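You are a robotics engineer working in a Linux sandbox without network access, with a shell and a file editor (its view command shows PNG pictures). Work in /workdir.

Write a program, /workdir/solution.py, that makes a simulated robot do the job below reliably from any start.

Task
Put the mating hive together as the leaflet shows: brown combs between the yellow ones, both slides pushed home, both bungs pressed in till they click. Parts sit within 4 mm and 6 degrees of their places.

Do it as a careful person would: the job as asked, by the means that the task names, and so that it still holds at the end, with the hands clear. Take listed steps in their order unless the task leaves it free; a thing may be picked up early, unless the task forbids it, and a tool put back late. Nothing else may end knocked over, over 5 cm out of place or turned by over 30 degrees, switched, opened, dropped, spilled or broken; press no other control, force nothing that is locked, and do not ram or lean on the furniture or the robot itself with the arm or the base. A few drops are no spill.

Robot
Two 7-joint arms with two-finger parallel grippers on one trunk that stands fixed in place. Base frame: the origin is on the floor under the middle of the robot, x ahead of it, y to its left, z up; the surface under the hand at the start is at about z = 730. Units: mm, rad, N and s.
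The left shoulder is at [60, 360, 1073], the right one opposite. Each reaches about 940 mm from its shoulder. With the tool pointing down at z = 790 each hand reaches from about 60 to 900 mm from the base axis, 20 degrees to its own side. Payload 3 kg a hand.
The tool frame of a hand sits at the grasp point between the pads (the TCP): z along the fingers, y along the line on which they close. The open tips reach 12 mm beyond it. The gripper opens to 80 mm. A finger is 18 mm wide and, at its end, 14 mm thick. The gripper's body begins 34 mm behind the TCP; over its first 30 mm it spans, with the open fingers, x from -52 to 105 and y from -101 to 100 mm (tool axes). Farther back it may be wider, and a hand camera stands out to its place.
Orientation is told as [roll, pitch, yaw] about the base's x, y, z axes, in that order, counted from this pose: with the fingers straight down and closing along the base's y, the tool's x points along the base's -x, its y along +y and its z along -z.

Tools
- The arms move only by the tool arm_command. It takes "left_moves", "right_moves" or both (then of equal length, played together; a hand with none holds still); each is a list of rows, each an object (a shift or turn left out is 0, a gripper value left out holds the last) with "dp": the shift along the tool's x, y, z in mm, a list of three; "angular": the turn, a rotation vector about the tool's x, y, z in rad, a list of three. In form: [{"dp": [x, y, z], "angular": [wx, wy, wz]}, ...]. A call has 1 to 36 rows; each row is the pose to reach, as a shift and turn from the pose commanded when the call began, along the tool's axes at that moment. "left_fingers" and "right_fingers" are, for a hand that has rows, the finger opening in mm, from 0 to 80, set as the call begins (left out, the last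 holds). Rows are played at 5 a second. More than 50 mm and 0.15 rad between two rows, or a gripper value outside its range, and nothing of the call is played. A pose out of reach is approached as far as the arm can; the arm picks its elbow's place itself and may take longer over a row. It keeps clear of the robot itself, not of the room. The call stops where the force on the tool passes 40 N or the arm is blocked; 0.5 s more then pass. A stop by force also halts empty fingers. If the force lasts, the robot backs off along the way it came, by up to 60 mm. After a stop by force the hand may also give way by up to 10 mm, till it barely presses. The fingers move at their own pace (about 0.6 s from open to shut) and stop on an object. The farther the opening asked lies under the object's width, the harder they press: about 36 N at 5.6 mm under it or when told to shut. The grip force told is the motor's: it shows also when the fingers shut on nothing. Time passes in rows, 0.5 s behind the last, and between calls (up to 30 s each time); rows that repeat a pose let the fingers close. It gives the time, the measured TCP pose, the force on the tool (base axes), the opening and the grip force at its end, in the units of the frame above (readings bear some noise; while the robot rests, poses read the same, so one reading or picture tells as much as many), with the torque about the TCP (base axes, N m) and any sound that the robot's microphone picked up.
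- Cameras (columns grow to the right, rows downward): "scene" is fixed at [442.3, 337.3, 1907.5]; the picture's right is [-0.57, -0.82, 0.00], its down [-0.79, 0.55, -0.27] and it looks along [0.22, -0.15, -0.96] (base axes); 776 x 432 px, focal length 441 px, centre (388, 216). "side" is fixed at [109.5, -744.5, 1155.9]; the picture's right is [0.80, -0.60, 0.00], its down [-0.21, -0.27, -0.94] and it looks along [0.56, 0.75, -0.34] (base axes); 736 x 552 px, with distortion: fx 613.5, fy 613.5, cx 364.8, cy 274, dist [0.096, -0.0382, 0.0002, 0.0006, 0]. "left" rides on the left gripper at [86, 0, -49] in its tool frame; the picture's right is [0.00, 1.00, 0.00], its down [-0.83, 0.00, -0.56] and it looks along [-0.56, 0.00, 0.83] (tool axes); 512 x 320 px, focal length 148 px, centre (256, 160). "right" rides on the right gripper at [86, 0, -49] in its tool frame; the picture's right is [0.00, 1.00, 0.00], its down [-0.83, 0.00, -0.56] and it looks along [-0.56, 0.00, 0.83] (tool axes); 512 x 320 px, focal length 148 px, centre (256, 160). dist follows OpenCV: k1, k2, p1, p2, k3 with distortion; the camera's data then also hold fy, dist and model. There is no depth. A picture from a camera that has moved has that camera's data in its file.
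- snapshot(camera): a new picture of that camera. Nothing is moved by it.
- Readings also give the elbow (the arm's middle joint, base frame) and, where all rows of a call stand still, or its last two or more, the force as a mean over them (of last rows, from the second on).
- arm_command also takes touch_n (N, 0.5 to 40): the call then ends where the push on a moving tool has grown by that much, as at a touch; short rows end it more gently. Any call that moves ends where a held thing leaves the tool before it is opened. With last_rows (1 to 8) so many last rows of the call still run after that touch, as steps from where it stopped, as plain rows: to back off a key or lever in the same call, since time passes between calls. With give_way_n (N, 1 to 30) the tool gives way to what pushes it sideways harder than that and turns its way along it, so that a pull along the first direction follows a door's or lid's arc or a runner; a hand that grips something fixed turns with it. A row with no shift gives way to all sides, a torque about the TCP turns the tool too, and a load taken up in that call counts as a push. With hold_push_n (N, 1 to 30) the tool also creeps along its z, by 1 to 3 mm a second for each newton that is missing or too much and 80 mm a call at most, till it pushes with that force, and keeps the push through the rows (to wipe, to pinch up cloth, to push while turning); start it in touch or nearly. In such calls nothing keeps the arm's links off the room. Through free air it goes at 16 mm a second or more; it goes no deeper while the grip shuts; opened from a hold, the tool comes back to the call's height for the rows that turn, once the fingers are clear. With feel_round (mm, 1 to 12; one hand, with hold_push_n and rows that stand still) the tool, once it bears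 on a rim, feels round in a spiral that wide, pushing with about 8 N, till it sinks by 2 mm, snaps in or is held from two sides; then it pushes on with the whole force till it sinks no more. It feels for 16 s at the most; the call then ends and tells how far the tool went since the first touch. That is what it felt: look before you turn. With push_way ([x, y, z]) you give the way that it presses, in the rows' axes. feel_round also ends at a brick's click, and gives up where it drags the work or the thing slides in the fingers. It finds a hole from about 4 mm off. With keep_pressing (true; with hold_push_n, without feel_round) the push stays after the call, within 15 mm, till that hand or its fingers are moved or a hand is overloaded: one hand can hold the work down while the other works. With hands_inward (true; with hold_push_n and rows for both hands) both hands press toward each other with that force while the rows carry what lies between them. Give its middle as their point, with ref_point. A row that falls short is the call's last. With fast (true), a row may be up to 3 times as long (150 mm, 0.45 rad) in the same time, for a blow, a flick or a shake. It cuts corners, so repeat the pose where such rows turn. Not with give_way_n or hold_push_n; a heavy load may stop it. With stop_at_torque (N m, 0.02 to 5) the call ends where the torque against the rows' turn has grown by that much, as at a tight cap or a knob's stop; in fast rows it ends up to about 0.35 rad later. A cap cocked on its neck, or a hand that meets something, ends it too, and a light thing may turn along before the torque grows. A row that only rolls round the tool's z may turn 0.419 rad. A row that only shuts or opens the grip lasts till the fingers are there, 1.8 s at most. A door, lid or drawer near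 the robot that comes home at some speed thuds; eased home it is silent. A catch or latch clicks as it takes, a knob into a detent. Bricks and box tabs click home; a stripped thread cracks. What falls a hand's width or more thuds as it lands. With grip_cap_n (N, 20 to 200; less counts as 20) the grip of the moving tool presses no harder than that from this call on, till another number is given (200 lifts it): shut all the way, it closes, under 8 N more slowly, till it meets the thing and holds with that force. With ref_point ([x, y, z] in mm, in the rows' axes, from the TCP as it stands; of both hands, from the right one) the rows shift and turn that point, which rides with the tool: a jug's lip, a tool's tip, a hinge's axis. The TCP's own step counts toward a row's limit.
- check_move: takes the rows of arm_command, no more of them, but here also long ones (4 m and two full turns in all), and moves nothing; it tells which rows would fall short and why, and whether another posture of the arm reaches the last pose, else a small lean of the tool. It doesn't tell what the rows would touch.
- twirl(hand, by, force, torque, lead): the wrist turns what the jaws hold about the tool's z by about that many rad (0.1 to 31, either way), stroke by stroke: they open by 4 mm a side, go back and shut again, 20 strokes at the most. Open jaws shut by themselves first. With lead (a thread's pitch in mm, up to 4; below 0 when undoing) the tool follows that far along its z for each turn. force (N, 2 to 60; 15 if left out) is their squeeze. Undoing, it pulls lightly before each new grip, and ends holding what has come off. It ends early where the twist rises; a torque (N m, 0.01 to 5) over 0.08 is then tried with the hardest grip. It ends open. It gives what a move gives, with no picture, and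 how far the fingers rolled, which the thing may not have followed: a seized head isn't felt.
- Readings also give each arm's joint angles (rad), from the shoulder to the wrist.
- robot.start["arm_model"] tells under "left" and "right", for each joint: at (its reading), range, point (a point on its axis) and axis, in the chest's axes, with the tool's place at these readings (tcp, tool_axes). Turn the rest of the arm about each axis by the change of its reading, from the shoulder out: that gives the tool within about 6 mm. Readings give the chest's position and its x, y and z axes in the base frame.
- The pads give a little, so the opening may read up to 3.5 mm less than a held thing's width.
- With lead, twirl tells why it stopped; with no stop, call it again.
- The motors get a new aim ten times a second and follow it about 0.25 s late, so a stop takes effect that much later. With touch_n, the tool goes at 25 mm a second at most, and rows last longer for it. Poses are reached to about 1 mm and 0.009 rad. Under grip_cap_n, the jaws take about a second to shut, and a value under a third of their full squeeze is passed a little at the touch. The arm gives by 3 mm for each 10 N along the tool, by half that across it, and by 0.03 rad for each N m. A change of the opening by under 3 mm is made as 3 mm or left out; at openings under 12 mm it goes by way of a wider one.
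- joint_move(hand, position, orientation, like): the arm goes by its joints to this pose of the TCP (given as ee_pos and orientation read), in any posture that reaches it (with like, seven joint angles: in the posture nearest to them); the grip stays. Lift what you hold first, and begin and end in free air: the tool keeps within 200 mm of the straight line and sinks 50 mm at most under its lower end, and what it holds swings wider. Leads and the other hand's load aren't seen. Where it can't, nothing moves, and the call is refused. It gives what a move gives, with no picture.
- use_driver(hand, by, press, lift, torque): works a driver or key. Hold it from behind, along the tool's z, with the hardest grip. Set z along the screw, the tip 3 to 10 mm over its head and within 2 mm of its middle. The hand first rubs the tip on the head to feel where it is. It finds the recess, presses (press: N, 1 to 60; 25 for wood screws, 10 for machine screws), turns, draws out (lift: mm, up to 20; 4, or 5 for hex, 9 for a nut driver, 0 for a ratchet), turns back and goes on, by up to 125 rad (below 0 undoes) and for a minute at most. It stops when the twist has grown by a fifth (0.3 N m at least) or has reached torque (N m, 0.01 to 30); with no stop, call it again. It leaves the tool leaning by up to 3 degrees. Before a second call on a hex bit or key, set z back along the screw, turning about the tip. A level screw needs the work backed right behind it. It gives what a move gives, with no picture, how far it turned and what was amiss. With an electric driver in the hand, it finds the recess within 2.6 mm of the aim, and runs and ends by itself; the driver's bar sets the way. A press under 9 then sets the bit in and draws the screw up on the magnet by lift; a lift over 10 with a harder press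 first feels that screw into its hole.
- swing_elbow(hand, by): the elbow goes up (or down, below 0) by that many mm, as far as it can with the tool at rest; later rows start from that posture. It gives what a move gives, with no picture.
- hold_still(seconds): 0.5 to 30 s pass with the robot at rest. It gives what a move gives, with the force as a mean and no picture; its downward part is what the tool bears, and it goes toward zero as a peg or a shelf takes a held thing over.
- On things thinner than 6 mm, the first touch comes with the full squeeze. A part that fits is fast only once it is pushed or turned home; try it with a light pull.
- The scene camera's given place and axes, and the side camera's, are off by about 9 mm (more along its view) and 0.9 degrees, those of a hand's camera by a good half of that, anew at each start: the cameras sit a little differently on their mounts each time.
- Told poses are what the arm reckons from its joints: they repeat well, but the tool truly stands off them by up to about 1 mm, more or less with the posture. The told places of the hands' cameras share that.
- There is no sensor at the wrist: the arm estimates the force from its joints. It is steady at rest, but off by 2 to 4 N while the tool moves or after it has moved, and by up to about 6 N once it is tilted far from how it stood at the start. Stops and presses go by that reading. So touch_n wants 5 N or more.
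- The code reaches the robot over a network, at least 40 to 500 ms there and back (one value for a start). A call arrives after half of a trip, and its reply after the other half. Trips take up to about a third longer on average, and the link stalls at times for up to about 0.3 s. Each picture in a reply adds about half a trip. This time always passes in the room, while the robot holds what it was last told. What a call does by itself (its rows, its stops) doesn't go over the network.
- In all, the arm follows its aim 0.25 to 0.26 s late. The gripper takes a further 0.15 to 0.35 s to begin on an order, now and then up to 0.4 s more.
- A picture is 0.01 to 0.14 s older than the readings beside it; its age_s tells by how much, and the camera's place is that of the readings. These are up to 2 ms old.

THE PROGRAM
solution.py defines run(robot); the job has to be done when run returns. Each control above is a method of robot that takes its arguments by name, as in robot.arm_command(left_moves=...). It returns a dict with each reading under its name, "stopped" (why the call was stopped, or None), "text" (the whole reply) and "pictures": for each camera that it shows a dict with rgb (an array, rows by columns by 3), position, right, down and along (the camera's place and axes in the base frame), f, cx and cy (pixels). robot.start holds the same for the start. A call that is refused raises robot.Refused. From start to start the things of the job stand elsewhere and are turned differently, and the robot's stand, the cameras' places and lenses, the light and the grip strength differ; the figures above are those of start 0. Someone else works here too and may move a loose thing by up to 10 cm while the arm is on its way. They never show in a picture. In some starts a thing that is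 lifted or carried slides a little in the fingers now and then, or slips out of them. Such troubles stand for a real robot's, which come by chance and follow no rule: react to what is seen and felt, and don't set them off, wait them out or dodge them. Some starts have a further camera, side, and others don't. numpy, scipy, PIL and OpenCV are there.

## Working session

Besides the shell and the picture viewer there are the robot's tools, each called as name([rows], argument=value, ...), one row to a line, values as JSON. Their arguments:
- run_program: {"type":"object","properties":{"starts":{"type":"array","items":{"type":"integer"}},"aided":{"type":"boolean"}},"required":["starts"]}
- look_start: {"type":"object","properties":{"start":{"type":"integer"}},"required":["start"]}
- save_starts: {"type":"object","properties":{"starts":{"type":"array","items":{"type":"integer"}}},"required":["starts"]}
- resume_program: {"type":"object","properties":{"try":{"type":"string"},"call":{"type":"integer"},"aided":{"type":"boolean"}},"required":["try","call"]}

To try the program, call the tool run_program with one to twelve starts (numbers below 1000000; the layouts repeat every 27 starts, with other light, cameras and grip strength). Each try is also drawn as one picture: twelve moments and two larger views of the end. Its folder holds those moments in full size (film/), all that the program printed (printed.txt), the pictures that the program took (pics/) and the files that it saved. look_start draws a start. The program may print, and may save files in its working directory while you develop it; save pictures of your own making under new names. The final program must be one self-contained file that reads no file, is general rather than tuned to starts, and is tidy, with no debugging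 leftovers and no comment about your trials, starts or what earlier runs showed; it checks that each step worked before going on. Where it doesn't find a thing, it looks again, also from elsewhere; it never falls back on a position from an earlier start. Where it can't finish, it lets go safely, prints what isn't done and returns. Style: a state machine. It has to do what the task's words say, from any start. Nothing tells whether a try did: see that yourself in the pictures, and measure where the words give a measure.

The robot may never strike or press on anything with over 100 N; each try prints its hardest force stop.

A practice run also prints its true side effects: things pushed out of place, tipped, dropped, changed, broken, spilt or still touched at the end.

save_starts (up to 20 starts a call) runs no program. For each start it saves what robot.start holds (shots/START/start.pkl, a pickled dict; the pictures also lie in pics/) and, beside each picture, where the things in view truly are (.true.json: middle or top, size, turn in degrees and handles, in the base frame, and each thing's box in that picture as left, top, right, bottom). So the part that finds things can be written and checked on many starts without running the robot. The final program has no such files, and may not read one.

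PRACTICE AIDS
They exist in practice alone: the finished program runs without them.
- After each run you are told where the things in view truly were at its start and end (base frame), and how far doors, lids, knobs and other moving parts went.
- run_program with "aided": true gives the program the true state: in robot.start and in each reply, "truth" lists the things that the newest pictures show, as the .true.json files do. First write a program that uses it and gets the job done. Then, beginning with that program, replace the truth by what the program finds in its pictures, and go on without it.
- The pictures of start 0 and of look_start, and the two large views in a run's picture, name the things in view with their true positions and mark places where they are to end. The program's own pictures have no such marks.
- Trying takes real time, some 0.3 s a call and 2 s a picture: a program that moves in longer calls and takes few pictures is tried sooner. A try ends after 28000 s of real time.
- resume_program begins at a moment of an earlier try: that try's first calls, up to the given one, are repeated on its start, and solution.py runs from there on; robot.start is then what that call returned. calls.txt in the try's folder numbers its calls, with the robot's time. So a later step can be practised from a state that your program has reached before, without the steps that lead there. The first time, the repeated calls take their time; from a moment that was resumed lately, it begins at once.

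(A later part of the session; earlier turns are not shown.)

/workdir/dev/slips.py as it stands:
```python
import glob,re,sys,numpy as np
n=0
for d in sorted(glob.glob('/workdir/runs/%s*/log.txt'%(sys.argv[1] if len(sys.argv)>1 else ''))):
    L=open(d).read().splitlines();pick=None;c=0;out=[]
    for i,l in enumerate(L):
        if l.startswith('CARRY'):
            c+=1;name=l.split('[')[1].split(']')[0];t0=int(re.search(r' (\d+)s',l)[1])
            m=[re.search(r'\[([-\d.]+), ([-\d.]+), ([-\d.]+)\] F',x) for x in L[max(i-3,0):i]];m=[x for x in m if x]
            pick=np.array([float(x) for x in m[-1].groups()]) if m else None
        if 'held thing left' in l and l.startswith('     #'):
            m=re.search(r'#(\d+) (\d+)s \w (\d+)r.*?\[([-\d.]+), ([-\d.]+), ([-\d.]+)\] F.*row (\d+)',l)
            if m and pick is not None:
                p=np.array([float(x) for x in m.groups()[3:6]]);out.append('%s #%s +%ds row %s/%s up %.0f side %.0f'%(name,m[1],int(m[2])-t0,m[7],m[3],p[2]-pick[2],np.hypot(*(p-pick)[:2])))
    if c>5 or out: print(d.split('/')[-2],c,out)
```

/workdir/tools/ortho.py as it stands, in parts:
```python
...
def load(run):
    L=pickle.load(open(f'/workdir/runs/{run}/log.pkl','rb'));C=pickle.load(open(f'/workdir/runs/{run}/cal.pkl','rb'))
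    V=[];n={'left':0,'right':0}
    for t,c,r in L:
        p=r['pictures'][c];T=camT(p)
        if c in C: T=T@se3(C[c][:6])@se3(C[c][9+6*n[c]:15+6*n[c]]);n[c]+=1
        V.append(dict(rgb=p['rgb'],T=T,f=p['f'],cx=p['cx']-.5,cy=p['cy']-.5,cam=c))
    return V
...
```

run_program(starts=[120,121,122,123,124,125,126,127,128,129,138,144], aided=true)

```text
start 120: the program ran to its end; ended at 873 s after 476 calls; force stops 2, the hardest at 42 N; side effects: none; picture: runs/037_start120/film.png
truly, at the start (base frame, mm): hive body middle [828.0, -85.0, 792.0], turned -93.0 degrees; floor slide middle [629.0, -34.0, 740.0], turned -78.0 degrees; entrance slide middle [680.0, -240.0, 735.0], turned 112.0 degrees; queen grid middle [636.0, -349.0, 788.0], turned -102.0 degrees; syrup feeder middle [583.0, -424.0, 779.0], turned -86.0 degrees; foundation frame middle [621.0, 216.0, 794.0], turned -93.0 degrees; comb frame middle [629.0, 335.0, 794.0], turned -93.0 degrees; comb frame middle [624.0, 255.0, 794.0], turned -93.0 degrees; comb frame middle [619.0, 176.0, 794.0], turned -93.0 degrees; foundation frame middle [626.0, 295.0, 794.0], turned -93.0 degrees; crown board middle [820.0, 255.0, 743.0], turned -84.0 degrees; hive roof middle [864.0, -445.0, 775.0], turned -70.0 degrees; cork bung middle [587.0, -500.0, 741.0], turned 10.0 degrees; cork bung middle [673.0, -496.0, 741.0], turned -39.0 degrees; frame rack middle [624.0, 255.0, 783.0], turned -93.0 degrees; slotted block middle [641.0, -323.0, 743.0], turned -102.0 degrees
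truly, at the end (base frame, mm): hive body middle [709.0, -36.0, 792.0], turned -85.0 degrees; floor slide middle [689.0, -55.0, 748.0], turned -85.0 degrees; entrance slide middle [698.0, 96.0, 785.0], turned -85.0 degrees; queen grid middle [716.0, -112.0, 800.0], turned -85.0 degrees; syrup feeder middle [719.0, -150.0, 797.0], turned -85.0 degrees; foundation frame middle [714.0, -90.0, 805.0], turned -85.0 degrees; comb frame middle [709.0, -55.0, 805.0], turned -85.0 degrees; comb frame middle [707.0, -20.0, 805.0], turned -85.0 degrees; comb frame middle [705.0, 14.0, 805.0], turned -85.0 degrees; foundation frame middle [701.0, 49.0, 805.0], turned -85.0 degrees; crown board middle [711.0, -53.0, 868.0], turned -85.0 degrees; hive roof middle [711.0, -54.0, 886.0], turned -85.0 degrees; cork bung middle [703.0, 26.0, 866.0], turned -4.0 degrees; frame rack middle [624.0, 255.0, 783.0], turned -93.0 degrees; slotted block middle [641.0, -322.0, 743.0], turned -102.0 degrees

start 121: the program ran to its end; ended at 738 s after 399 calls; force stops 0; side effects: none; picture: runs/037_start121/film.png
truly, at the start (base frame, mm): hive body middle [831.0, 77.0, 792.0], turned -94.0 degrees; floor slide middle [623.0, 78.0, 740.0], turned -95.0 degrees; entrance slide middle [650.0, -102.0, 772.0], turned -83.0 degrees; queen grid middle [658.0, -166.0, 788.0], turned -83.0 degrees; syrup feeder middle [624.0, -265.0, 779.0], turned -67.0 degrees; foundation frame middle [635.0, 351.0, 794.0], turned -98.0 degrees; comb frame middle [652.0, 470.0, 794.0], turned -98.0 degrees; comb frame middle [641.0, 390.0, 794.0], turned -98.0 degrees; comb frame middle [629.0, 311.0, 794.0], turned -98.0 degrees; foundation frame middle [646.0, 430.0, 794.0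], turned -98.0 degrees; crown board middle [839.0, 405.0, 743.0], turned -95.0 degrees; hive roof middle [905.0, -295.0, 775.0], turned -81.0 degrees; cork bung middle [619.0, -432.0, 741.0], turned -111.0 degrees; cork bung middle [688.0, -375.0, 741.0], turned -39.0 degrees; frame rack middle [641.0, 390.0, 783.0], turned -98.0 degrees; slotted block middle [655.0, -139.0, 743.0], turned -83.0 degrees
truly, at the end (base frame, mm): hive body middle [730.0, 85.0, 792.0], turned -90.0 degrees; floor slide middle [708.0, 68.0, 748.0], turned -90.0 degrees; entrance slide middle [730.0, 218.0, 785.0], turned -90.0 degrees; queen grid middle [731.0, 7.0, 800.0], turned -90.0 degrees; syrup feeder middle [731.0, -29.0, 797.0], turned -90.0 degrees; foundation frame middle [730.0, 170.0, 805.0], turned -90.0 degrees; comb frame middle [729.0, 66.0, 805.0], turned -90.0 degrees; comb frame middle [729.0, 100.0, 805.0], turned -90.0 degrees; comb frame middle [729.0, 135.0, 805.0], turned -90.0 degrees; foundation frame middle [730.0, 31.0, 805.0], turned -90.0 degrees; crown board middle [731.0, 68.0, 868.0], turned -90.0 degrees; hive roof middle [731.0, 66.0, 886.0], turned -90.0 degrees; cork bung middle [732.0, -12.0, 867.0], turned -81.0 degrees; frame rack middle [641.0, 390.0, 783.0], turned -98.0 degrees; slotted block middle [655.0, -138.0, 743.0], turned -83.0 degrees

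start 122: the program ran to its end; ended at 926 s after 464 calls; force stops 0; side effects: none; picture: runs/037_start122/film.png
truly, at the start (base frame, mm): hive body middle [830.0, 91.0, 792.0], turned -104.0 degrees; floor slide middle [620.0, 101.0, 740.0], turned -94.0 degrees; entrance slide middle [618.0, -94.0, 735.0], turned 55.0 degrees; queen grid middle [651.0, -226.0, 788.0], turned -87.0 degrees; syrup feeder middle [707.0, -458.0, 779.0], turned -39.0 degrees; foundation frame middle [606.0, 349.0, 794.0], turned -88.0 degrees; comb frame middle [602.0, 469.0, 794.0], turned -88.0 degrees; comb frame middle [605.0, 389.0, 794.0], turned -88.0 degrees; comb frame middle [608.0, 309.0, 794.0], turned -88.0 degrees; foundation frame middle [603.0, 429.0, 794.0], turned -88.0 degrees; crown board middle [804.0, 439.0, 743.0], turned -108.0 degrees; hive roof middle [951.0, -239.0, 775.0], turned -24.0 degrees; cork bung middle [585.0, -357.0, 741.0], turned 7.0 degrees; cork bung middle [719.0, -347.0, 741.0], turned -144.0 degrees; slotted block middle [650.0, -200.0, 743.0], turned -87.0 degrees; frame rack middle [605.0, 389.0, 783.0], turned -88.0 degrees
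truly, at the end (base frame, mm): hive body middle [730.0, 27.0, 792.0], turned -90.0 degrees; floor slide middle [708.0, 9.0, 748.0], turned -90.0 degrees; entrance slide middle [730.0, 160.0, 785.0], turned -90.0 degrees; queen grid middle [730.0, -51.0, 800.0], turned -90.0 degrees; syrup feeder middle [731.0, -87.0, 797.0], turned -90.0 degrees; foundation frame middle [729.0, 112.0, 805.0], turned -91.0 degrees; comb frame middle [729.0, 7.0, 805.0], turned -90.0 degrees; comb frame middle [729.0, 43.0, 805.0], turned -90.0 degrees; comb frame middle [730.0, 78.0, 805.0], turned -90.0 degrees; foundation frame middle [730.0, -28.0, 805.0], turned -90.0 degrees; crown board middle [730.0, 11.0, 868.0], turned -90.0 degrees; hive roof middle [730.0, 10.0, 886.0], turned 89.0 degrees; cork bung middle [730.0, 91.0, 867.0], turned 7.0 degrees; cork bung middle [730.0, -69.0, 866.0], turned -114.0 degrees; frame rack middle [605.0, 390.0, 783.0], turned -88.0 degrees; slotted block middle [650.0, -200.0, 743.0], turned -87.0 degrees

start 123: the program ran to its end; ended at 756 s after 419 calls; force stops 0; side effects: none; picture: runs/037_start123/film.png
truly, at the start (base frame, mm): hive body middle [809.0, -40.0, 792.0], turned -95.0 degrees; floor slide middle [626.0, -19.0, 740.0], turned -87.0 degrees; entrance slide middle [652.0, -211.0, 772.0], turned -120.0 degrees; queen grid middle [619.0, -266.0, 788.0], turned -120.0 degrees; syrup feeder middle [642.0, -533.0, 779.0], turned 90.0 degrees; foundation frame middle [651.0, 196.0, 794.0], turned -90.0 degrees; comb frame middle [652.0, 316.0, 794.0], turned -90.0 degrees; comb frame middle [652.0, 236.0, 794.0], turned -90.0 degrees; comb frame middle [651.0, 156.0, 794.0], turned -90.0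 degrees; foundation frame middle [652.0, 276.0, 794.0], turned -90.0 degrees; crown board middle [815.0, 286.0, 743.0], turned -90.0 degrees; hive roof middle [843.0, -392.0, 775.0], turned -88.0 degrees; cork bung middle [553.0, -461.0, 741.0], turned 26.0 degrees; cork bung middle [620.0, -449.0, 741.0], turned -37.0 degrees; frame rack middle [652.0, 236.0, 783.0], turned -90.0 degrees; slotted block middle [633.0, -243.0, 743.0], turned -120.0 degrees
truly, at the end (base frame, mm): hive body middle [750.0, -43.0, 792.0], turned -90.0 degrees; floor slide middle [728.0, -62.0, 748.0], turned -90.0 degrees; entrance slide middle [749.0, 90.0, 785.0], turned -90.0 degrees; queen grid middle [751.0, -121.0, 800.0], turned -90.0 degrees; syrup feeder middle [752.0, -158.0, 797.0], turned 90.0 degrees; foundation frame middle [749.0, -98.0, 805.0], turned -90.0 degrees; comb frame middle [750.0, -63.0, 805.0], turned -90.0 degrees; comb frame middle [751.0, 8.0, 805.0], turned -89.0 degrees; comb frame middle [750.0, -27.0, 805.0], turned -90.0 degrees; foundation frame middle [750.0, 43.0, 805.0], turned -90.0 degrees; crown board middle [751.0, -62.0, 868.0], turned -90.0 degrees; hive roof middle [751.0, -62.0, 886.0], turned -90.0 degrees; cork bung middle [751.0, 18.0, 866.0], turned -3.0 degrees; cork bung middle [752.0, -142.0, 866.0], turned -7.0 degrees; frame rack middle [651.0, 237.0, 783.0], turned -90.0 degrees; slotted block middle [633.0, -243.0, 743.0], turned -121.0 degrees

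start 124: the program ran to its end; ended at 681 s after 392 calls; force stops 0; side effects: none; picture: runs/037_start124/film.png
truly, at the start (base frame, mm): hive body middle [808.0, 29.0, 792.0], turned -89.0 degrees; floor slide middle [611.0, 1.0, 740.0], turned -92.0 degrees; entrance slide middle [661.0, -168.0, 772.0], turned -107.0 degrees; queen grid middle [642.0, -229.0, 788.0], turned -107.0 degrees; syrup feeder middle [587.0, -341.0, 779.0], turned -92.0 degrees; foundation frame middle [612.0, 228.0, 794.0], turned -90.0 degrees; comb frame middle [612.0, 348.0, 794.0], turned -90.0 degrees; comb frame middle [612.0, 268.0, 794.0], turned -90.0 degrees; comb frame middle [613.0, 188.0, 794.0], turned -90.0 degrees; foundation frame middle [612.0, 308.0, 794.0], turned -90.0 degrees; crown board middle [809.0, 401.0, 743.0], turned 101.0 degrees; hive roof middle [916.0, -346.0, 775.0], turned 130.0 degrees; cork bung middle [680.0, -320.0, 741.0], turned -20.0 degrees; cork bung middle [697.0, -401.0, 741.0], turned -124.0 degrees; slotted block middle [650.0, -204.0, 743.0], turned -107.0 degrees; frame rack middle [612.0, 268.0, 783.0], turned -90.0 degrees
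truly, at the end (base frame, mm): hive body middle [742.0, 16.0, 792.0], turned -95.0 degrees; floor slide middle [719.0, 0.0, 748.0], turned -95.0 degrees; entrance slide middle [754.0, 148.0, 785.0], turned -95.0 degrees; queen grid middle [736.0, -62.0, 800.0], turned -95.0 degrees; syrup feeder middle [733.0, -98.0, 797.0], turned -95.0 degrees; foundation frame middle [737.0, -38.0, 805.0], turned -95.0 degrees; comb frame middle [740.0, -3.0, 805.0], turned -95.0 degrees; comb frame middle [746.0, 66.0, 805.0], turned -95.0 degrees; comb frame middle [745.0, 31.0, 805.0], turned -95.0 degrees; foundation frame middle [749.0, 101.0, 805.0], turned -95.0 degrees; crown board middle [741.0, -3.0, 868.0], turned 85.0 degrees; hive roof middle [739.0, -1.0, 886.0], turned -95.0 degrees; cork bung middle [734.0, -83.0, 866.0], turned -98.0 degrees; frame rack middle [612.0, 267.0, 783.0], turned -89.0 degrees; slotted block middle [650.0, -205.0, 743.0], turned -107.0 degrees

start 125: the program ran to its end; ended at 1111 s after 491 calls; force stops 0; side effects: none; picture: runs/037_start125/film.png
truly, at the start (base frame, mm): hive body middle [856.0, -7.0, 792.0], turned 92.0 degrees; floor slide middle [630.0, 0.0, 740.0], turned -90.0 degrees; entrance slide middle [741.0, -200.0, 735.0], turned -124.0 degrees; queen grid middle [609.0, -252.0, 788.0], turned -90.0 degrees; syrup feeder middle [623.0, -313.0, 779.0], turned -92.0 degrees; foundation frame middle [618.0, 199.0, 794.0], turned -91.0 degrees; comb frame middle [620.0, 319.0, 794.0], turned -91.0 degrees; comb frame middle [618.0, 239.0, 794.0], turned -91.0 degrees; comb frame middle [617.0, 159.0, 794.0], turned -91.0 degrees; foundation frame middle [619.0, 279.0, 794.0],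 turned -91.0 degrees; crown board middle [838.0, 395.0, 743.0], turned -96.0 degrees; hive roof middle [955.0, -298.0, 775.0], turned 4.0 degrees; cork bung middle [654.0, -479.0, 741.0], turned 10.0 degrees; cork bung middle [733.0, -331.0, 741.0], turned 34.0 degrees; slotted block middle [609.0, -226.0, 743.0], turned -90.0 degrees; frame rack middle [618.0, 239.0, 783.0], turned -91.0 degrees
truly, at the end (base frame, mm): hive body middle [742.0, -14.0, 792.0], turned -95.0 degrees; floor slide middle [718.0, -30.0, 748.0], turned -95.0 degrees; entrance slide middle [754.0, 118.0, 785.0], turned -95.0 degrees; queen grid middle [735.0, -93.0, 800.0], turned -95.0 degrees; syrup feeder middle [732.0, -129.0, 797.0], turned -95.0 degrees; foundation frame middle [737.0, -69.0, 805.0], turned -95.0 degrees; comb frame middle [745.0, 35.0, 805.0], turned -95.0 degrees; comb frame middle [742.0, 1.0, 805.0], turned -95.0 degrees; comb frame middle [739.0, -34.0, 805.0], turned -95.0 degrees; foundation frame middle [749.0, 71.0, 805.0], turned -95.0 degrees; crown board middle [741.0, -32.0, 868.0], turned -95.0 degrees; hive roof middle [740.0, -33.0, 886.0], turned 85.0 degrees; cork bung middle [733.0, -111.0, 866.0], turned 59.0 degrees; frame rack middle [618.0, 239.0, 783.0], turned -91.0 degrees; slotted block middle [609.0, -226.0, 743.0], turned -90.0 degrees

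start 126: the program ran to its end; ended at 1061 s after 482 calls; force stops 1, the hardest at 42 N; side effects: none; picture: runs/037_start126/film.png
truly, at the start (base frame, mm): hive body middle [813.0, 20.0, 792.0], turned -91.0 degrees; floor slide middle [612.0, 26.0, 740.0], turned -90.0 degrees; entrance slide middle [632.0, -141.0, 743.0], turned -88.0 degrees; queen grid middle [682.0, -262.0, 788.0], turned -81.0 degrees; syrup feeder middle [601.0, -336.0, 779.0], turned -96.0 degrees; foundation frame middle [626.0, 299.0, 794.0], turned -87.0 degrees; comb frame middle [619.0, 419.0, 794.0], turned -87.0 degrees; comb frame middle [624.0, 339.0, 794.0], turned -87.0 degrees; comb frame middle [628.0, 259.0, 794.0], turned -87.0 degrees; foundation frame middle [621.0, 379.0, 794.0], turned -87.0 degrees; crown board middle [819.0, 379.0, 743.0], turned -86.0 degrees; hive roof middle [943.0, -355.0, 775.0], turned 22.0 degrees; cork bung middle [597.0, -419.0, 741.0], turned 163.0 degrees; cork bung middle [686.0, -447.0, 741.0], turned -12.0 degrees; frame rack middle [624.0, 339.0, 783.0], turned -87.0 degrees; slotted block middle [678.0, -236.0, 743.0], turned -81.0 degrees
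truly, at the end (base frame, mm): hive body middle [731.0, 9.0, 792.0], turned -90.0 degrees; floor slide middle [709.0, -10.0, 748.0], turned -90.0 degrees; entrance slide middle [731.0, 141.0, 785.0], turned -90.0 degrees; queen grid middle [731.0, -69.0, 800.0], turned -90.0 degrees; syrup feeder middle [732.0, -107.0, 797.0], turned -90.0 degrees; foundation frame middle [731.0, 95.0, 805.0], turned -90.0 degrees; comb frame middle [730.0, -11.0, 805.0], turned -90.0 degrees; comb frame middle [730.0, 59.0, 805.0], turned -90.0 degrees; comb frame middle [732.0, 24.0, 805.0], turned -90.0 degrees; foundation frame middle [731.0, -46.0, 805.0], turned 90.0 degrees; crown board middle [733.0, -9.0, 868.0], turned -90.0 degrees; hive roof middle [732.0, -9.0, 886.0], turned 90.0 degrees; frame rack middle [624.0, 339.0, 783.0], turned -87.0 degrees; slotted block middle [677.0, -235.0, 743.0], turned -81.0 degrees

start 127: the program ran to its end; ended at 950 s after 482 calls; force stops 1, the hardest at 40 N; side effects: none; picture: runs/037_start127/film.png
truly, at the start (base frame, mm): hive body middle [818.0, 22.0, 792.0], turned -89.0 degrees; floor slide middle [618.0, 12.0, 740.0], turned -75.0 degrees; entrance slide middle [650.0, -161.0, 772.0], turned -87.0 degrees; queen grid middle [653.0, -225.0, 788.0], turned -87.0 degrees; syrup feeder middle [694.0, -345.0, 779.0], turned -98.0 degrees; foundation frame middle [634.0, 255.0, 794.0], turned -78.0 degrees; comb frame middle [610.0, 373.0, 794.0], turned -78.0 degrees; comb frame middle [626.0, 295.0, 794.0], turned -78.0 degrees; comb frame middle [642.0, 216.0, 794.0], turned -78.0 degrees; foundation frame middle [618.0, 334.0, 794.0], turned -78.0 degrees; crown board middle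 [834.0, 363.0, 743.0], turned -79.0 degrees; hive roof middle [949.0, -300.0, 775.0], turned -23.0 degrees; cork bung middle [590.0, -317.0, 741.0], turned -6.0 degrees; cork bung middle [725.0, -470.0, 741.0], turned 7.0 degrees; slotted block middle [652.0, -199.0, 743.0], turned -87.0 degrees; frame rack middle [626.0, 295.0, 783.0], turned -78.0 degrees
truly, at the end (base frame, mm): hive body middle [743.0, 18.0, 792.0], turned -94.0 degrees; floor slide middle [720.0, 2.0, 748.0], turned -95.0 degrees; entrance slide middle [754.0, 150.0, 785.0], turned -94.0 degrees; queen grid middle [737.0, -59.0, 800.0], turned -94.0 degrees; syrup feeder middle [734.0, -96.0, 797.0], turned -94.0 degrees; foundation frame middle [740.0, -37.0, 805.0], turned -95.0 degrees; comb frame middle [742.0, -2.0, 805.0], turned -95.0 degrees; comb frame middle [748.0, 68.0, 805.0], turned -94.0 degrees; comb frame middle [744.0, 33.0, 805.0], turned -94.0 degrees; foundation frame middle [750.0, 103.0, 805.0], turned -95.0 degrees; crown board middle [740.0, 1.0, 868.0], turned -95.0 degrees; hive roof middle [740.0, -1.0, 886.0], turned 85.0 degrees; cork bung middle [733.0, -79.0, 866.0], turned 21.0 degrees; frame rack middle [626.0, 293.0, 783.0], turned -78.0 degrees; slotted block middle [652.0, -198.0, 743.0], turned -88.0 degrees

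start 128: the program ran to its end; ended at 867 s after 411 calls; force stops 0; side effects: none; picture: runs/037_start128/film.png
truly, at the start (base frame, mm): hive body middle [835.0, 6.0, 792.0], turned -74.0 degrees; floor slide middle [616.0, 13.0, 740.0], turned -91.0 degrees; entrance slide middle [727.0, -204.0, 772.0], turned -103.0 degrees; queen grid middle [712.0, -267.0, 788.0], turned -103.0 degrees; syrup feeder middle [645.0, -458.0, 779.0], turned 144.0 degrees; foundation frame middle [603.0, 270.0, 794.0], turned -97.0 degrees; comb frame middle [618.0, 389.0, 794.0], turned -97.0 degrees; comb frame middle [608.0, 309.0, 794.0], turned -97.0 degrees; comb frame middle [598.0, 230.0, 794.0], turned -97.0 degrees; foundation frame middle [613.0, 349.0, 794.0], turned -97.0 degrees; crown board middle [793.0, 378.0, 743.0], turned -90.0 degrees; hive roof middle [947.0, -361.0, 775.0], turned 73.0 degrees; cork bung middle [569.0, -357.0, 741.0], turned 161.0 degrees; cork bung middle [757.0, -394.0, 741.0], turned 28.0 degrees; frame rack middle [608.0, 309.0, 783.0], turned -97.0 degrees; slotted block middle [718.0, -241.0, 743.0], turned -103.0 degrees
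truly, at the end (base frame, mm): hive body middle [731.0, 4.0, 792.0], turned -90.0 degrees; floor slide middle [710.0, -14.0, 748.0], turned -90.0 degrees; entrance slide middle [731.0, 136.0, 785.0], turned -90.0 degrees; queen grid middle [732.0, -74.0, 800.0], turned -90.0 degrees; syrup feeder middle [731.0, -111.0, 797.0], turned 90.0 degrees; foundation frame middle [732.0, -51.0, 805.0], turned 90.0 degrees; comb frame middle [730.0, -16.0, 805.0], turned -90.0 degrees; comb frame middle [730.0, 54.0, 805.0], turned -90.0 degrees; comb frame middle [730.0, 19.0, 805.0], turned -90.0 degrees; foundation frame middle [731.0, 89.0, 805.0], turned -90.0 degrees; crown board middle [731.0, -12.0, 868.0], turned -90.0 degrees; hive roof middle [731.0, -14.0, 886.0], turned 90.0 degrees; cork bung middle [731.0, -92.0, 866.0], turned 161.0 degrees; cork bung middle [731.0, 68.0, 866.0], turned 58.0 degrees; frame rack middle [608.0, 310.0, 783.0], turned -97.0 degrees; slotted block middle [718.0, -239.0, 743.0], turned -103.0 degrees

start 129: the program ran to its end; ended at 924 s after 467 calls; force stops 0; side effects: none; picture: runs/037_start129/film.png
truly, at the start (base frame, mm): hive body middle [863.0, 23.0, 792.0], turned -88.0 degrees; floor slide middle [632.0, 38.0, 740.0], turned -90.0 degrees; entrance slide middle [673.0, -158.0, 743.0], turned 113.0 degrees; queen grid middle [661.0, -265.0, 788.0], turned -98.0 degrees; syrup feeder middle [671.0, -510.0, 779.0], turned 81.0 degrees; foundation frame middle [631.0, 226.0, 794.0], turned -88.0 degrees; comb frame middle [628.0, 346.0, 794.0], turned -88.0 degrees; comb frame middle [630.0, 266.0, 794.0], turned -88.0 degrees; comb frame middle [633.0, 186.0, 794.0], turned -88.0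 degrees; foundation frame middle [629.0, 306.0, 794.0], turned -88.0 degrees; crown board middle [799.0, 355.0, 743.0], turned -92.0 degrees; hive roof middle [924.0, -347.0, 775.0], turned 127.0 degrees; cork bung middle [685.0, -353.0, 741.0], turned 178.0 degrees; cork bung middle [670.0, -432.0, 741.0], turned 22.0 degrees; frame rack middle [630.0, 266.0, 783.0], turned -88.0 degrees; slotted block middle [664.0, -239.0, 743.0], turned -98.0 degrees
truly, at the end (base frame, mm): hive body middle [729.0, -4.0, 792.0], turned -85.0 degrees; floor slide middle [709.0, -24.0, 748.0], turned -85.0 degrees; entrance slide middle [718.0, 127.0, 785.0], turned -85.0 degrees; queen grid middle [737.0, -82.0, 800.0], turned -85.0 degrees; syrup feeder middle [740.0, -119.0, 797.0], turned 95.0 degrees; foundation frame middle [735.0, -59.0, 805.0], turned -85.0 degrees; comb frame middle [730.0, -24.0, 805.0], turned -85.0 degrees; comb frame middle [725.0, 45.0, 805.0], turned -85.0 degrees; comb frame middle [729.0, 11.0, 805.0], turned -85.0 degrees; foundation frame middle [721.0, 80.0, 805.0], turned -85.0 degrees; crown board middle [731.0, -23.0, 868.0], turned -85.0 degrees; hive roof middle [732.0, -22.0, 886.0], turned 95.0 degrees; cork bung middle [739.0, -103.0, 866.0], turned -146.0 degrees; cork bung middle [724.0, 57.0, 867.0], turned 27.0 degrees; frame rack middle [630.0, 266.0, 783.0], turned -88.0 degrees; slotted block middle [664.0, -239.0, 743.0], turned -98.0 degrees

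start 138: the program ran to its end; ended at 1080 s after 454 calls; force stops 0; side effects: none; picture: runs/037_start138/film.png
truly, at the start (base frame, mm): hive body middle [832.0, 29.0, 792.0], turned 86.0 degrees; floor slide middle [646.0, 17.0, 740.0], turned -84.0 degrees; entrance slide middle [623.0, -206.0, 751.0], turned 83.0 degrees; queen grid middle [597.0, -272.0, 788.0], turned -93.0 degrees; syrup feeder middle [669.0, -558.0, 779.0], turned -104.0 degrees; foundation frame middle [637.0, 258.0, 794.0], turned -89.0 degrees; comb frame middle [636.0, 378.0, 794.0], turned -89.0 degrees; comb frame middle [637.0, 298.0, 794.0], turned -89.0 degrees; comb frame middle [638.0, 218.0, 794.0], turned -89.0 degrees; foundation frame middle [636.0, 338.0, 794.0], turned -89.0 degrees; crown board middle [818.0, 366.0, 743.0], turned -91.0 degrees; hive roof middle [893.0, -363.0, 775.0], turned 115.0 degrees; cork bung middle [624.0, -335.0, 741.0], turned 63.0 degrees; cork bung middle [556.0, -365.0, 741.0], turned -7.0 degrees; slotted block middle [599.0, -245.0, 743.0], turned -93.0 degrees; frame rack middle [637.0, 298.0, 783.0], turned -89.0 degrees
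truly, at the end (base frame, mm): hive body middle [731.0, 6.0, 792.0], turned -90.0 degrees; floor slide middle [709.0, -12.0, 748.0], turned -90.0 degrees; entrance slide middle [731.0, 138.0, 785.0], turned -90.0 degrees; queen grid middle [732.0, -72.0, 800.0], turned -90.0 degrees; syrup feeder middle [731.0, -110.0, 797.0], turned -90.0 degrees; foundation frame middle [732.0, -49.0, 805.0], turned -90.0 degrees; comb frame middle [730.0, 56.0, 805.0], turned -90.0 degrees; comb frame middle [731.0, -14.0, 805.0], turned -90.0 degrees; comb frame middle [730.0, 21.0, 805.0], turned -90.0 degrees; foundation frame middle [730.0, 90.0, 805.0], turned -90.0 degrees; crown board middle [730.0, -12.0, 868.0], turned -90.0 degrees; hive roof middle [730.0, -11.0, 886.0], turned -90.0 degrees; cork bung middle [730.0, 68.0, 867.0], turned 124.0 degrees; cork bung middle [730.0, -92.0, 866.0], turned 23.0 degrees; frame rack middle [637.0, 298.0, 783.0], turned -89.0 degrees; slotted block middle [599.0, -245.0, 743.0], turned -93.0 degrees

start 144: the program ran to its end; ended at 755 s after 434 calls; force stops 0; side effects: none; picture: runs/037_start144/film.png
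truly, at the start (base frame, mm): hive body middle [797.0, -114.0, 792.0], turned -91.0 degrees; floor slide middle [620.0, -109.0, 740.0], turned -87.0 degrees; entrance slide middle [643.0, -290.0, 772.0], turned -96.0 degrees; queen grid middle [637.0, -354.0, 788.0], turned -96.0 degrees; syrup feeder middle [597.0, -441.0, 779.0], turned -104.0 degrees; foundation frame middle [631.0, 213.0, 794.0], turned -79.0 degrees; comb frame middle [608.0, 331.0, 794.0], turned -79.0 degrees; comb frame middle [624.0, 252.0, 794.0], turned -79.0 degrees; comb frame middle [639.0, 174.0, 794.0], turned -79.0 degrees; foundation frame middle [616.0, 291.0, 794.0], turned -79.0 degrees; crown board middle [800.0, 263.0, 743.0], turned -89.0 degrees; hive roof middle [905.0, -436.0, 775.0], turned -90.0 degrees; cork bung middle [599.0, -559.0, 741.0], turned -66.0 degrees; cork bung middle [758.0, -546.0, 741.0], turned -24.0 degrees; frame rack middle [624.0, 252.0, 783.0], turned -79.0 degrees; slotted block middle [640.0, -327.0, 743.0], turned -96.0 degrees
truly, at the end (base frame, mm): hive body middle [731.0, -53.0, 792.0], turned -90.0 degrees; floor slide middle [709.0, -72.0, 748.0], turned -90.0 degrees; entrance slide middle [732.0, 79.0, 785.0], turned -90.0 degrees; queen grid middle [731.0, -132.0, 800.0], turned -90.0 degrees; syrup feeder middle [731.0, -168.0, 797.0], turned -91.0 degrees; foundation frame middle [732.0, -108.0, 805.0], turned -90.0 degrees; comb frame middle [732.0, -3.0, 805.0], turned -90.0 degrees; comb frame middle [730.0, -39.0, 805.0], turned -90.0 degrees; comb frame middle [730.0, -73.0, 805.0], turned -90.0 degrees; foundation frame middle [730.0, 32.0, 805.0], turned -90.0 degrees; crown board middle [731.0, -71.0, 868.0], turned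 -90.0 degrees; hive roof middle [731.0, -71.0, 886.0], turned -90.0 degrees; cork bung middle [731.0, 9.0, 866.0], turned -6.0 degrees; cork bung middle [730.0, -151.0, 866.0], turned 6.0 degrees; frame rack middle [624.0, 251.0, 783.0], turned -79.0 degrees; slotted block middle [640.0, -327.0, 743.0], turned -96.0 degrees
```

```bash
cd /workdir; ls runs/037_start126; dev/sm 037; python dev/slips.py 037 | tail -20
```

```text
calls.txt
film
film.png
log.txt
pics
printed.txt
solution.py
state
views
== 037_start120 FINISH#474 866s
== 037_start121 FINISH#397 731s
== 037_start122 FINISH#463 920s
   CARRY#290 yellow frame by the entrance: the held thing left the tool
   fallen v[297, 299, 301, 303] foundation (604.6 350.4 748.2 y92.4 l0.4) m0.75 w0.66 p1.03 err[-0.5  0.7  0.2] y
   found foundation (604.6 350.4 748.2 y92.4 l0.4) m0.75 w0.66 err[-0.5  0.7  0.2] yaw92/-88 tilt0
== 037_start123 FINISH#418 751s
   GRIP#85 entrance slide: the fingers didn't get hold of the part
== 037_start124 FINISH#391 676s
== 037_start125 FINISH#490 1104s
== 037_start126 FINISH#481 1054s
   APPROACH#54 entrance slide: the gate isn't where it was
   found gate (685.7 -156.8 732.0 y-72.1 l90.0) m0.74 w0.59 err[-0.3 -0.8 -0.2] yaw-72/-88 tilt90
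   INSERT#356 bung 2: the crown isn't where it was
   found crown (730.0 -15.9 855.0 y-89.3 l0.6) m0.74 w0.69 err[-0.1  0.2 -0. ] yaw-89/-89 tilt0
   CHECK#396 bung 2: the crown isn't where it was
   found crown (731.0 -14.2 855.2 y-89.2 l0.8) m0.74 w0.64 err[-0.1 -0.2  0.2] yaw-89/-89 tilt0
== 037_start127 FINISH#481 944s
   CARRY#124 feeder: the held thing left the tool
   fallen v[132, 134, 136, 138] feeder (713.4 -326.0 730.0 y-116.2 l0.0) m0.78 w0.75 p1.56 err[0.4 1.  0.2] yaw-1
   found feeder (713.4 -326.0 730.0 y-116.2 l0.0) m0.78 w0.75 err[0.4 1.  0.2] yaw-116/-116 tilt0
   CARRY#193 brown comb 1: the held thing left the tool
   fallen v[201, 203, 205, 207] comb (626.1 293.9 747.2 y-78.7 l0.5) m0.75 w0.65 p0.93 err[ 0.1 -0.5 -0.8] yaw-78
   found comb (626.1 293.9 747.2 y-78.7 l0.5) m0.75 w0.65 err[ 0.1 -0.5 -0.8] yaw-78/-78 tilt0
   GRIP#327 bung 1: the bung isn't where it was
   fallen v[335, 337, 339, 341] bung (627.6 -382.7 730.0 y0.2 l0.0) m0.70 w0.60 p0.77 err[-0.4  0.3  0.2] yaw0/-4
   fallen v[344, 346, 348, 350] bung (627.9 -382.5 730.0 y0.0 l0.0) m0.65 w0.59 p0.71 err[-0.1  0.5  0.2] yaw0/-4
   found bung (627.9 -382.5 730.0 y0.0 l0.0) m0.65 w0.59 err[-0.1  0.5  0.2] yaw0/-4 tilt0
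== 037_start128 FINISH#410 861s
== 037_start129 FINISH#466 919s
   CARRY#180 feeder: the held thing left the tool
   fallen v[188, 190, 192, 194] feeder (698.3 -511.8 730.0 y-105.6 l0.0) m0.77 w0.73 p1.57 err[0.3 0.2 0.2] yaw-1
   found feeder (698.3 -511.8 730.0 y-105.6 l0.0) m0.77 w0.73 err[0.3 0.2 0.2] yaw-105/74 tilt0
== 037_start138 FINISH#453 1072s
== 037_start144 FINISH#433 750s
037_start120 16 []
037_start121 13 []
037_start122 16 ['yellow frame by the entrance #292 +4s row 6/18 up 118 side 3']
037_start123 14 []
037_start124 13 []
037_start125 15 []
037_start126 16 []
037_start127 16 ['feeder #126 +4s row 7/18 up 137 side 28', 'brown comb 1 #194 +2s row 7/8 up 21 side 1']
037_start128 14 []
037_start129 15 ['feeder #182 +4s row 5/24 up 109 side 0']
037_start138 14 []
037_start144 14 []
```

```bash
cd /workdir && dev/lg 037_start126 338 75 | cut -c1-200; cat > dev/tk <<'E'
#!/usr/bin/env python
# truth track: dev/tk RUN NAME FROM TO
import sys,glob,pickle
r,name,a,b=sys.argv[1],sys.argv[2],int(sys.argv[3]),int(sys.argv[4]);last=None
for f in sorted(glob.glob('/workdir/runs/%s/views/*.pkl'%r),key=lambda f:int(f.split('/')[-1][:-4])):
    n=int(f.split('/')[-1][:-4])
    if a<=n<=b:
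        e=pickle.load(open(f,'rb'));v=sorted({(tuple(t['centre']),t['yaw'],t['tilt']) for t in e['truth'] if name in t['name']})
        if v and v!=last:print(n,v);last=v
E
chmod +x dev/tk; dev/tk 037_start126 crown 300 480
```

```text
CHECK [bung 1] #344 788s cpu48
   see v[345, 346] body m0.77 w0.71 n222 g1.3 d[ 0.1  0.6 -0. ] 0.0deg err[-0.4  0.2  0.5] yaw-89/-90 tilt0
   see v[345, 346] crown m0.62 w0.43 n247 g1.0 d[-1.3  0.   0. ] 0.9deg err[-1.   7.7  0.7] yaw-89/-89 tilt0
   see v[345, 346] bung m0.39 w0.39 n41 g0.9 d[ 1.3 -0.8 -0.1] 0.2deg err[ 0.4  6.9 -0.6] yaw60/48 tilt1
   miss bung out -0.1 aside 1.5 deg 1.0 True
   miss bung out -0.1 aside 1.5 deg 1.0 True
CHOOSE [bung 1] #346 788s cpu49
PLAN [bung 2] #346 788s cpu49
   plan bung right (597.4 -418.5 730.0 y-0.0 l0.0) -> (730.2 -88.3 856.0 y30.7 l1.2) grip [ 0.  0. 25.] tilt 15
APPROACH [bung 2] #346 788s cpu49
     #348 799s r 16r {fingers: 56.0} [598.9, -417.0, 831.9] F[-0.8, 1.0, 0.7] op55.6  
   see v[349, 350] bung m0.48 w0.39 n24 g1.2 d[-0.2 -0.1 -0. ] 0.0deg err[0.2 0.4 0.2] yaw0/163 tilt0
GRIP [bung 2] #350 799s cpu49
     #351 803s r 6r  [598.9, -417.0, 789.9] F[0.2, 1.0, -1.1] op55.6  
   see v[352] bung m0.49 w0.43 n28 g0.9 d[-0.1 -0.2 -0. ] 0.0deg err[0.1 0.2 0.2] yaw0/163 tilt0
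     #353 807s r 15r {touch_n: 9} [597.2, -418.3, 755.3] F[-0.5, -0.3, -0.2] op55.6  
     #354 810s r 4r {fingers: 0.0} [597.4, -418.2, 755.5] F[-0.5, 0.0, -0.5] op31.6  
CARRY [bung 2] #354 810s cpu49
     #355 812s r 8r  [597.1, -418.2, 777.4] F[-1.6, 0.1, -0.5] op31.6  
     #356 818s r 23r  [729.4, -87.8, 903.8] F[0.4, 0.1, -0.7] op31.6  
INSERT [bung 2] #356 818s cpu49
   see v[357, 358] bung(held) m0.69 w0.56 n25 g0.7 d[ 0.2 -0.1  1.2] 1.4deg err[-0.7 -0.8 -1.6] yaw30/-166 tilt1
   see v[357, 358] crown m0.50 w0.11 n282 g1.0 d[-0. -0. -0.] 0.0deg err[-1.   7.7  0.7] yaw-89/-89 tilt0
bung 2: the crown isnt where it was
RECOVER [bung 2] #358 818s cpu49
   TRUE [(crown, [730.0, -16.0, 868.0], -89.0, 0), (bung, [730.0, -88.0, 890.0], -166.0, 1), (bung, [729.0, 64.0, 867.0], 48.0, 1)]
     #360 822s r 4r {fingers: 0.0} [729.4, -87.9, 903.8] F[0.4, 0.2, -0.7] op31.6  
SEARCH [bung 2] #360 822s cpu49
     #363 826s r 8r  [729.3, -87.6, 926.1] F[-0.1, -0.3, -1.0] op31.6  
     #364 832s r 26r  [490.5, -400.6, 1099.9] F[0.2, 1.7, 0.2] op31.6  
   see v[372, 374] roof m0.76 w0.58 n296 g2.4 d[-0.2  0.2 -0. ] 0.0deg err[ 0.5 -0.  -0.4] yaw-157/22 tilt0
   see v[374, 372] body m0.71 w0.56 n555 g1.7 d[-0.1  0.1 -0. ] 0.2deg err[-0.5  0.3  0.5] yaw-90/-90 tilt0
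   see v[372, 368] rack m0.73 w0.66 n1137 g1.5 d[-0.4  0.2  0. ] 0.0deg err[-1.4  1.1  0.3] yaw93/-87 tilt0
   see v[370, 372] block m0.71 w0.56 n154 g2.0 d[-0.7  0.4 -0. ] 0.0deg err[ 2.2  0.1 -0.2] yaw-80/-81 tilt0
   see v[366, 374] leaflet m0.70 w0.53 n701 g2.0 d[-1.  -0.4  0.9] 0.0deg 
   miss floor out 0.0 aside 0.0 deg 0.0 True
   miss gate out 0.0 aside 0.0 deg 0.0 True
   miss grid out -0.0 aside 0.0 deg 0.0 True
   miss feeder out -0.0 aside 0.0 deg 0.0 True
   miss comb out -0.0 aside 0.0 deg 0.0 True
   miss comb out -0.0 aside 0.0 deg 0.0 True
   miss comb out -0.0 aside 0.0 deg 0.0 True
   miss foundation out -0.0 aside 0.0 deg 0.0 True
   miss foundation out -0.0 aside 0.0 deg 0.0 True
   miss crown out -0.0 aside 7.5 deg 1.0 False
   miss bung out 0.0 aside 0.0 deg 0.6 True
   found crown (730.0 -15.9 855.0 y-89.3 l0.6) m0.74 w0.69 err[-0.1  0.2 -0. ] yaw-89/-89 tilt0
CARRY [bung 2] #375 857s cpu51
     #376 860s r 8r  [491.1, -400.6, 1122.0] F[1.4, -0.7, -0.2] op31.6  
     #377 867s r 27r  [731.9, -94.5, 904.1] F[-0.5, -0.1, 0.2] op31.6  
INSERT [bung 2] #377 867s cpu51
   see v[378, 379] bung(held) m0.70 w0.57 n26 g0.7 d[ 0.  -0.1  0.1] 0.2deg err[-0.4 -1.  -1.4] yaw30/-166 tilt2
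   see v[378, 379] crown m0.79 w0.74 n283 g0.9 d[-0.4 -0.8  0.7] 0.5deg err[-0.5 -0.6  0.7] yaw-89/-89 tilt0
     #380 870s r 6r {touch_n: 9} [731.3, -95.3, 893.5] F[0.9, 1.1, -0.7] op31.6  
     #381 872s r 2r {touch_n: 9} [731.3, -95.3, 893.5] F[0.9, 1.1, -0.7] op31.6  
   see v[382, 383] bung(held) m0.67 w0.55 n26 g0.7 d[ 0.  0. -0.] 0.0deg err[-0.1 -0.7 -1. ] yaw30/-166 tilt1
   see v[382, 383] crown m0.77 w0.72 n277 g0.8 d[-0.1 -0.1 -0.1] 0.1deg err[-0.6 -0.7  0.6] yaw-89/-89 tilt0
     #384 876s r 8r {touch_n: 8} [731.0, -95.2, 888.0] F[-0.4, 0.2, 1.4] op31.6  
   see v[385, 386] bung(held) m0.65 w0.50 n24 g0.7 d[0. 0. 0.] 0.0deg err[-0.5 -0.7 -1.5] yaw30/-166 tilt2
   see v[385, 386] crown m0.76 w0.69 n266 g0.8 d[-0.2 -0.1 -0.2] 0.1deg err[-0.9 -0.8  0.4] yaw-89/-89 tilt0
     #387 880s r 9r {touch_n: 7} [730.9, -95.1, 886.4] F[0.0, 0.2, 0.1] op31.6 [stopped in row 8 (right hand): TOUCH] 
RELEASE [bung 2] #387 880s cpu52
     #388 882s r 4r {fingers: 56.0} [731.0, -95.1, 886.4] F[-0.5, 0.2, -0.3] op55.6  
     #389 884s r 7r  [731.4, -93.3, 937.7] F[0.1, 0.8, 0.9] op55.6  
PLAN [bung 2] #389 884s cpu52
PUSH [bung 2] #389 884s cpu52
     #390 889s r 19r {fingers: 0.0} [729.3, -97.4, 948.2] F[1.4, 0.1, 1.7] op0.0  
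   see v[391, 392] body m0.70 w0.58 n171 g1.3 d[ 0.7 -0.1  0. ] 0.1deg err[0.2 0.2 0.5] yaw-90/-90 tilt0
   see v[391, 392] crown m0.78 w0.70 n319 g0.9 d[-0.3  0.8 -0.6] 0.7deg err[-0.4 -0.1 -0.2] yaw-89/-89 tilt0
   see v[391, 392] bung m0.66 w0.54 n37 g1.2 d[0.1 0.1 0.2] 0.2deg err[ 0.   0.3 -1.1] yaw30/-166 tilt2
   miss bung out 4.6 aside 0.7 deg 1.1 False
     #393 894s r 13r {touch_n: 9} [730.1, -95.7, 902.5] F[1.2, 0.0, -0.1] op0.0  
     #394 898s r 13r  [729.8, -95.7, 895.3] F[-5.9, -4.5, 19.3] op0.0  
     #395 901s r 11r  [731.5, -96.1, 891.2] F[1.5, -0.6, 2.7] op4.0 [heard: snap, stopped in row 10 (right hand): the force on the tool passed its limit at 42 N (the readings are from after the stop);
     #396 904s r 10r  [729.3, -96.0, 941.9] F[0.0, 0.3, -0.4] op0.0  
301 [((730.0, -9.0, 888.0), -90.0, 0)]
305 [((731.0, -10.0, 875.0), -90.0, 0)]
308 [((731.0, -10.0, 870.0), -90.0, 0)]
313 [((731.0, -10.0, 868.0), -90.0, 0)]
332 [((730.0, -9.0, 868.0), -90.0, 0)]
345 [((730.0, -16.0, 868.0), -89.0, 0)]
397 [((731.0, -14.0, 868.0), -89.0, 0)]
412 [((732.0, -10.0, 887.0), -90.0, 0)]
416 [((732.0, -9.0, 875.0), -90.0, 1)]
419 [((732.0, -9.0, 870.0), -90.0, 1)]
424 [((733.0, -9.0, 868.0), -90.0, 0)]
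```

```bash
cd /workdir && dev/lg 037_start126 326 26 | cut -c1-220;  dev/lg 037_start126 396 40 | cut -c1-200 | grep -v miss; grep -h "passed its limit" runs/037*/log.txt | cut -c1-150
```

```text
RELEASE [bung 1] #334 759s cpu48
     #335 761s r 4r {fingers: 56.0} [731.2, 70.7, 886.3] F[0.6, 1.8, 0.2] op55.6  
     #336 763s r 7r  [730.0, 72.0, 938.1] F[0.0, -1.7, -1.4] op55.6  
PLAN [bung 1] #336 763s cpu48
PUSH [bung 1] #336 763s cpu48
     #338 774s l 18r {fingers: 0.0} [730.6, 70.4, 948.7] F[-1.8, 0.6, -0.8] op0.0  
   see v[339, 340] body m0.78 w0.68 n251 g1.2 d[0.1 0.3 0. ] 0.1deg err[-0.5  0.7  0.5] yaw-89/-90 tilt0
   see v[339, 340] crown m0.74 w0.69 n249 g1.1 d[-1.3  0.5  0.4] 0.4deg err[0.2 0.1 0.6] yaw-89/-90 tilt0
   see v[339, 340] bung m0.65 w0.43 n38 g1.1 d[ 0.4  0.4 -0.2] 0.3deg err[ 0.2  0.2 -0.7] yaw60/47 tilt0
   miss bung out 4.6 aside 0.3 deg 0.6 False
     #341 779s l 13r {touch_n: 9} [730.0, 71.0, 904.2] F[-1.9, 0.8, -1.7] op0.0  
     #342 782s l 13r  [730.5, 70.6, 894.7] F[-4.2, 2.4, 13.9] op0.0  
     #343 786s l 11r  [730.8, 67.9, 890.4] F[-6.4, -1.3, 30.3] op0.0 [heard: snap] 
     #344 788s l 10r  [729.0, 74.5, 923.9] F[-0.8, 0.2, 0.1] op0.0  
CHECK [bung 1] #344 788s cpu48
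   see v[345, 346] body m0.77 w0.71 n222 g1.3 d[ 0.1  0.6 -0. ] 0.0deg err[-0.4  0.2  0.5] yaw-89/-90 tilt0
   see v[345, 346] crown m0.62 w0.43 n247 g1.0 d[-1.3  0.   0. ] 0.9deg err[-1.   7.7  0.7] yaw-89/-89 tilt0
   see v[345, 346] bung m0.39 w0.39 n41 g0.9 d[ 1.3 -0.8 -0.1] 0.2deg err[ 0.4  6.9 -0.6] yaw60/48 tilt1
   miss bung out -0.1 aside 1.5 deg 1.0 True
   miss bung out -0.1 aside 1.5 deg 1.0 True
CHOOSE [bung 1] #346 788s cpu49
PLAN [bung 2] #346 788s cpu49
   plan bung right (597.4 -418.5 730.0 y-0.0 l0.0) -> (730.2 -88.3 856.0 y30.7 l1.2) grip [ 0.  0. 25.] tilt 15
APPROACH [bung 2] #346 788s cpu49
     #348 799s r 16r {fingers: 56.0} [598.9, -417.0, 831.9] F[-0.8, 1.0, 0.7] op55.6  
   see v[349, 350] bung m0.48 w0.39 n24 g1.2 d[-0.2 -0.1 -0. ] 0.0deg err[0.2 0.4 0.2] yaw0/163 tilt0
CHECK [bung 2] #396 904s cpu52
   see v[397, 398] body m0.67 w0.59 n162 g1.9 d[ 0.7 -2.7 -0. ] 0.1deg err[ 0.8 -2.5  0.5] yaw-90/-90 tilt0
   see v[397, 398] crown m0.66 w0.26 n265 g0.9 d[0. 0. 0.] 0.0deg err[-0.8 -4.9 -0.2] yaw-89/-89 tilt0
bung 2: the crown isnt where it was
RECOVER [bung 2] #398 904s cpu53
   TRUE [(crown, [731.0, -14.0, 868.0], -89.0, 0), (bung, [733.0, -94.0, 866.0], -165.0, 0), (bung, [730.0, 66.0, 867.0], 48.0, 1)]
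     #400 909s r 8r  [728.9, -96.0, 1011.0] F[-1.5, 2.0, -1.7] op0.0  
SEARCH [bung 2] #400 909s cpu53
   found crown (731.0 -14.2 855.2 y-89.2 l0.8) m0.74 w0.64 err[-0.1 -0.2  0.2] yaw-89/-89 tilt0
CHOOSE [bung 2] #402 909s cpu53
PLAN [crown board] #402 909s cpu53
   plan crown right (731.0 -14.2 855.2 y-89.2 l0.8) -> (731.8 -11.3 855.0 y-90.1 l0.0) grip [ 0.  0. 24.] tilt 0
APPROACH [crown board] #402 909s cpu53
     #403 917s r 25r {fingers: 40.0} [730.6, -14.5, 948.6] F[2.0, 1.2, -2.2] op40.0  
   see v[404, 405] body m0.66 w0.54 n99 g3.7 d[ 0. -0. -0.] 0.0deg err[ 0.8 -2.5  0.5] yaw-90/-90 tilt0
   see v[404, 405] crown m0.78 w0.62 n203 g1.1 d[ 0.  -0.3  0.1] 0.4deg err[-0.1 -0.5  0.4] yaw-89/-89 tilt0
GRIP [crown board] #405 917s cpu54
     #406 921s r 6r  [730.5, -14.6, 907.0] F[0.3, -0.3, -0.4] op40.0  
   see v[407] body m0.00 w0.50 n0 g0.0 d[-0. -0.  0.] 0.0deg err[ 0.8 -2.5  0.5] yaw-90/-90 tilt0
   see v[407] crown m0.75 w0.57 n134 g0.7 d[ 0.2 -0.8 -0. ] 0.4deg err[ 0.1 -1.3  0.3] yaw-89/-89 tilt0
     #408 925s r 13r {touch_n: 9} [731.2, -14.8, 878.8] F[-0.5, 0.2, -0.2] op40.0  
     #409 927s r 4r {fingers: 0.0} [731.2, -14.8, 879.0] F[-0.5, 0.6, 0.1] op15.6  
CARRY [crown board] #409 927s cpu54
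     #410 930s r 8r  [731.0, -15.3, 900.8] F[1.1, 0.2, -4.1] op15.6  
     #411 931s r 2r  [731.3, -11.0, 898.2] F[0.6, 0.0, -3.5] op15.6  
INSERT [crown board] #411 931s cpu54
   see v[412, 413] crown(held) m0.68 w0.50 n186 g0.5 d[0.7 0.3 0.5] 0.4deg err[-1.  -2.2 -0. ] yaw-90/-90 tilt0
   see v[412, 413] body m0.65 w0.55 n127 g3.7 d[-0.  0.  0.] 0.0deg err[ 0.8 -2.5  0.5] yaw-90/-90 tilt0
     #414 935s r 6r {touch_n: 9} [732.2, -10.4, 886.1] F[0.0, 1.6, -0.6] op15.6  
     #415 936s r 2r {touch_n: 9} [732.2, -10.1, 886.2] F[-0.7, 1.4, -1.2] op15.6  
     #378 728s l 11r  [707.0, 25.2, 890.7] F[2.9, -1.2, 4.5] op9.6 ['heard: snap', 'stopped in row 11 (left hand): the force on the tool passed its li
     #411 788s r 11r  [719.0, -132.6, 891.0] F[0.0, -0.2, 0.5] op6.5 ['heard: snap', 'stopped in row 10 (right hand): the force on the tool passed its
     #395 901s r 11r  [731.5, -96.1, 891.2] F[1.5, -0.6, 2.7] op4.0 ['heard: snap', 'stopped in row 10 (right hand): the force on the tool passed its 
     #378 765s r 11r  [735.1, -77.8, 890.4] F[0.1, 1.7, 6.0] op10.1 ['heard: snap', 'stopped in row 10 (right hand): the force on the tool passed its 
```

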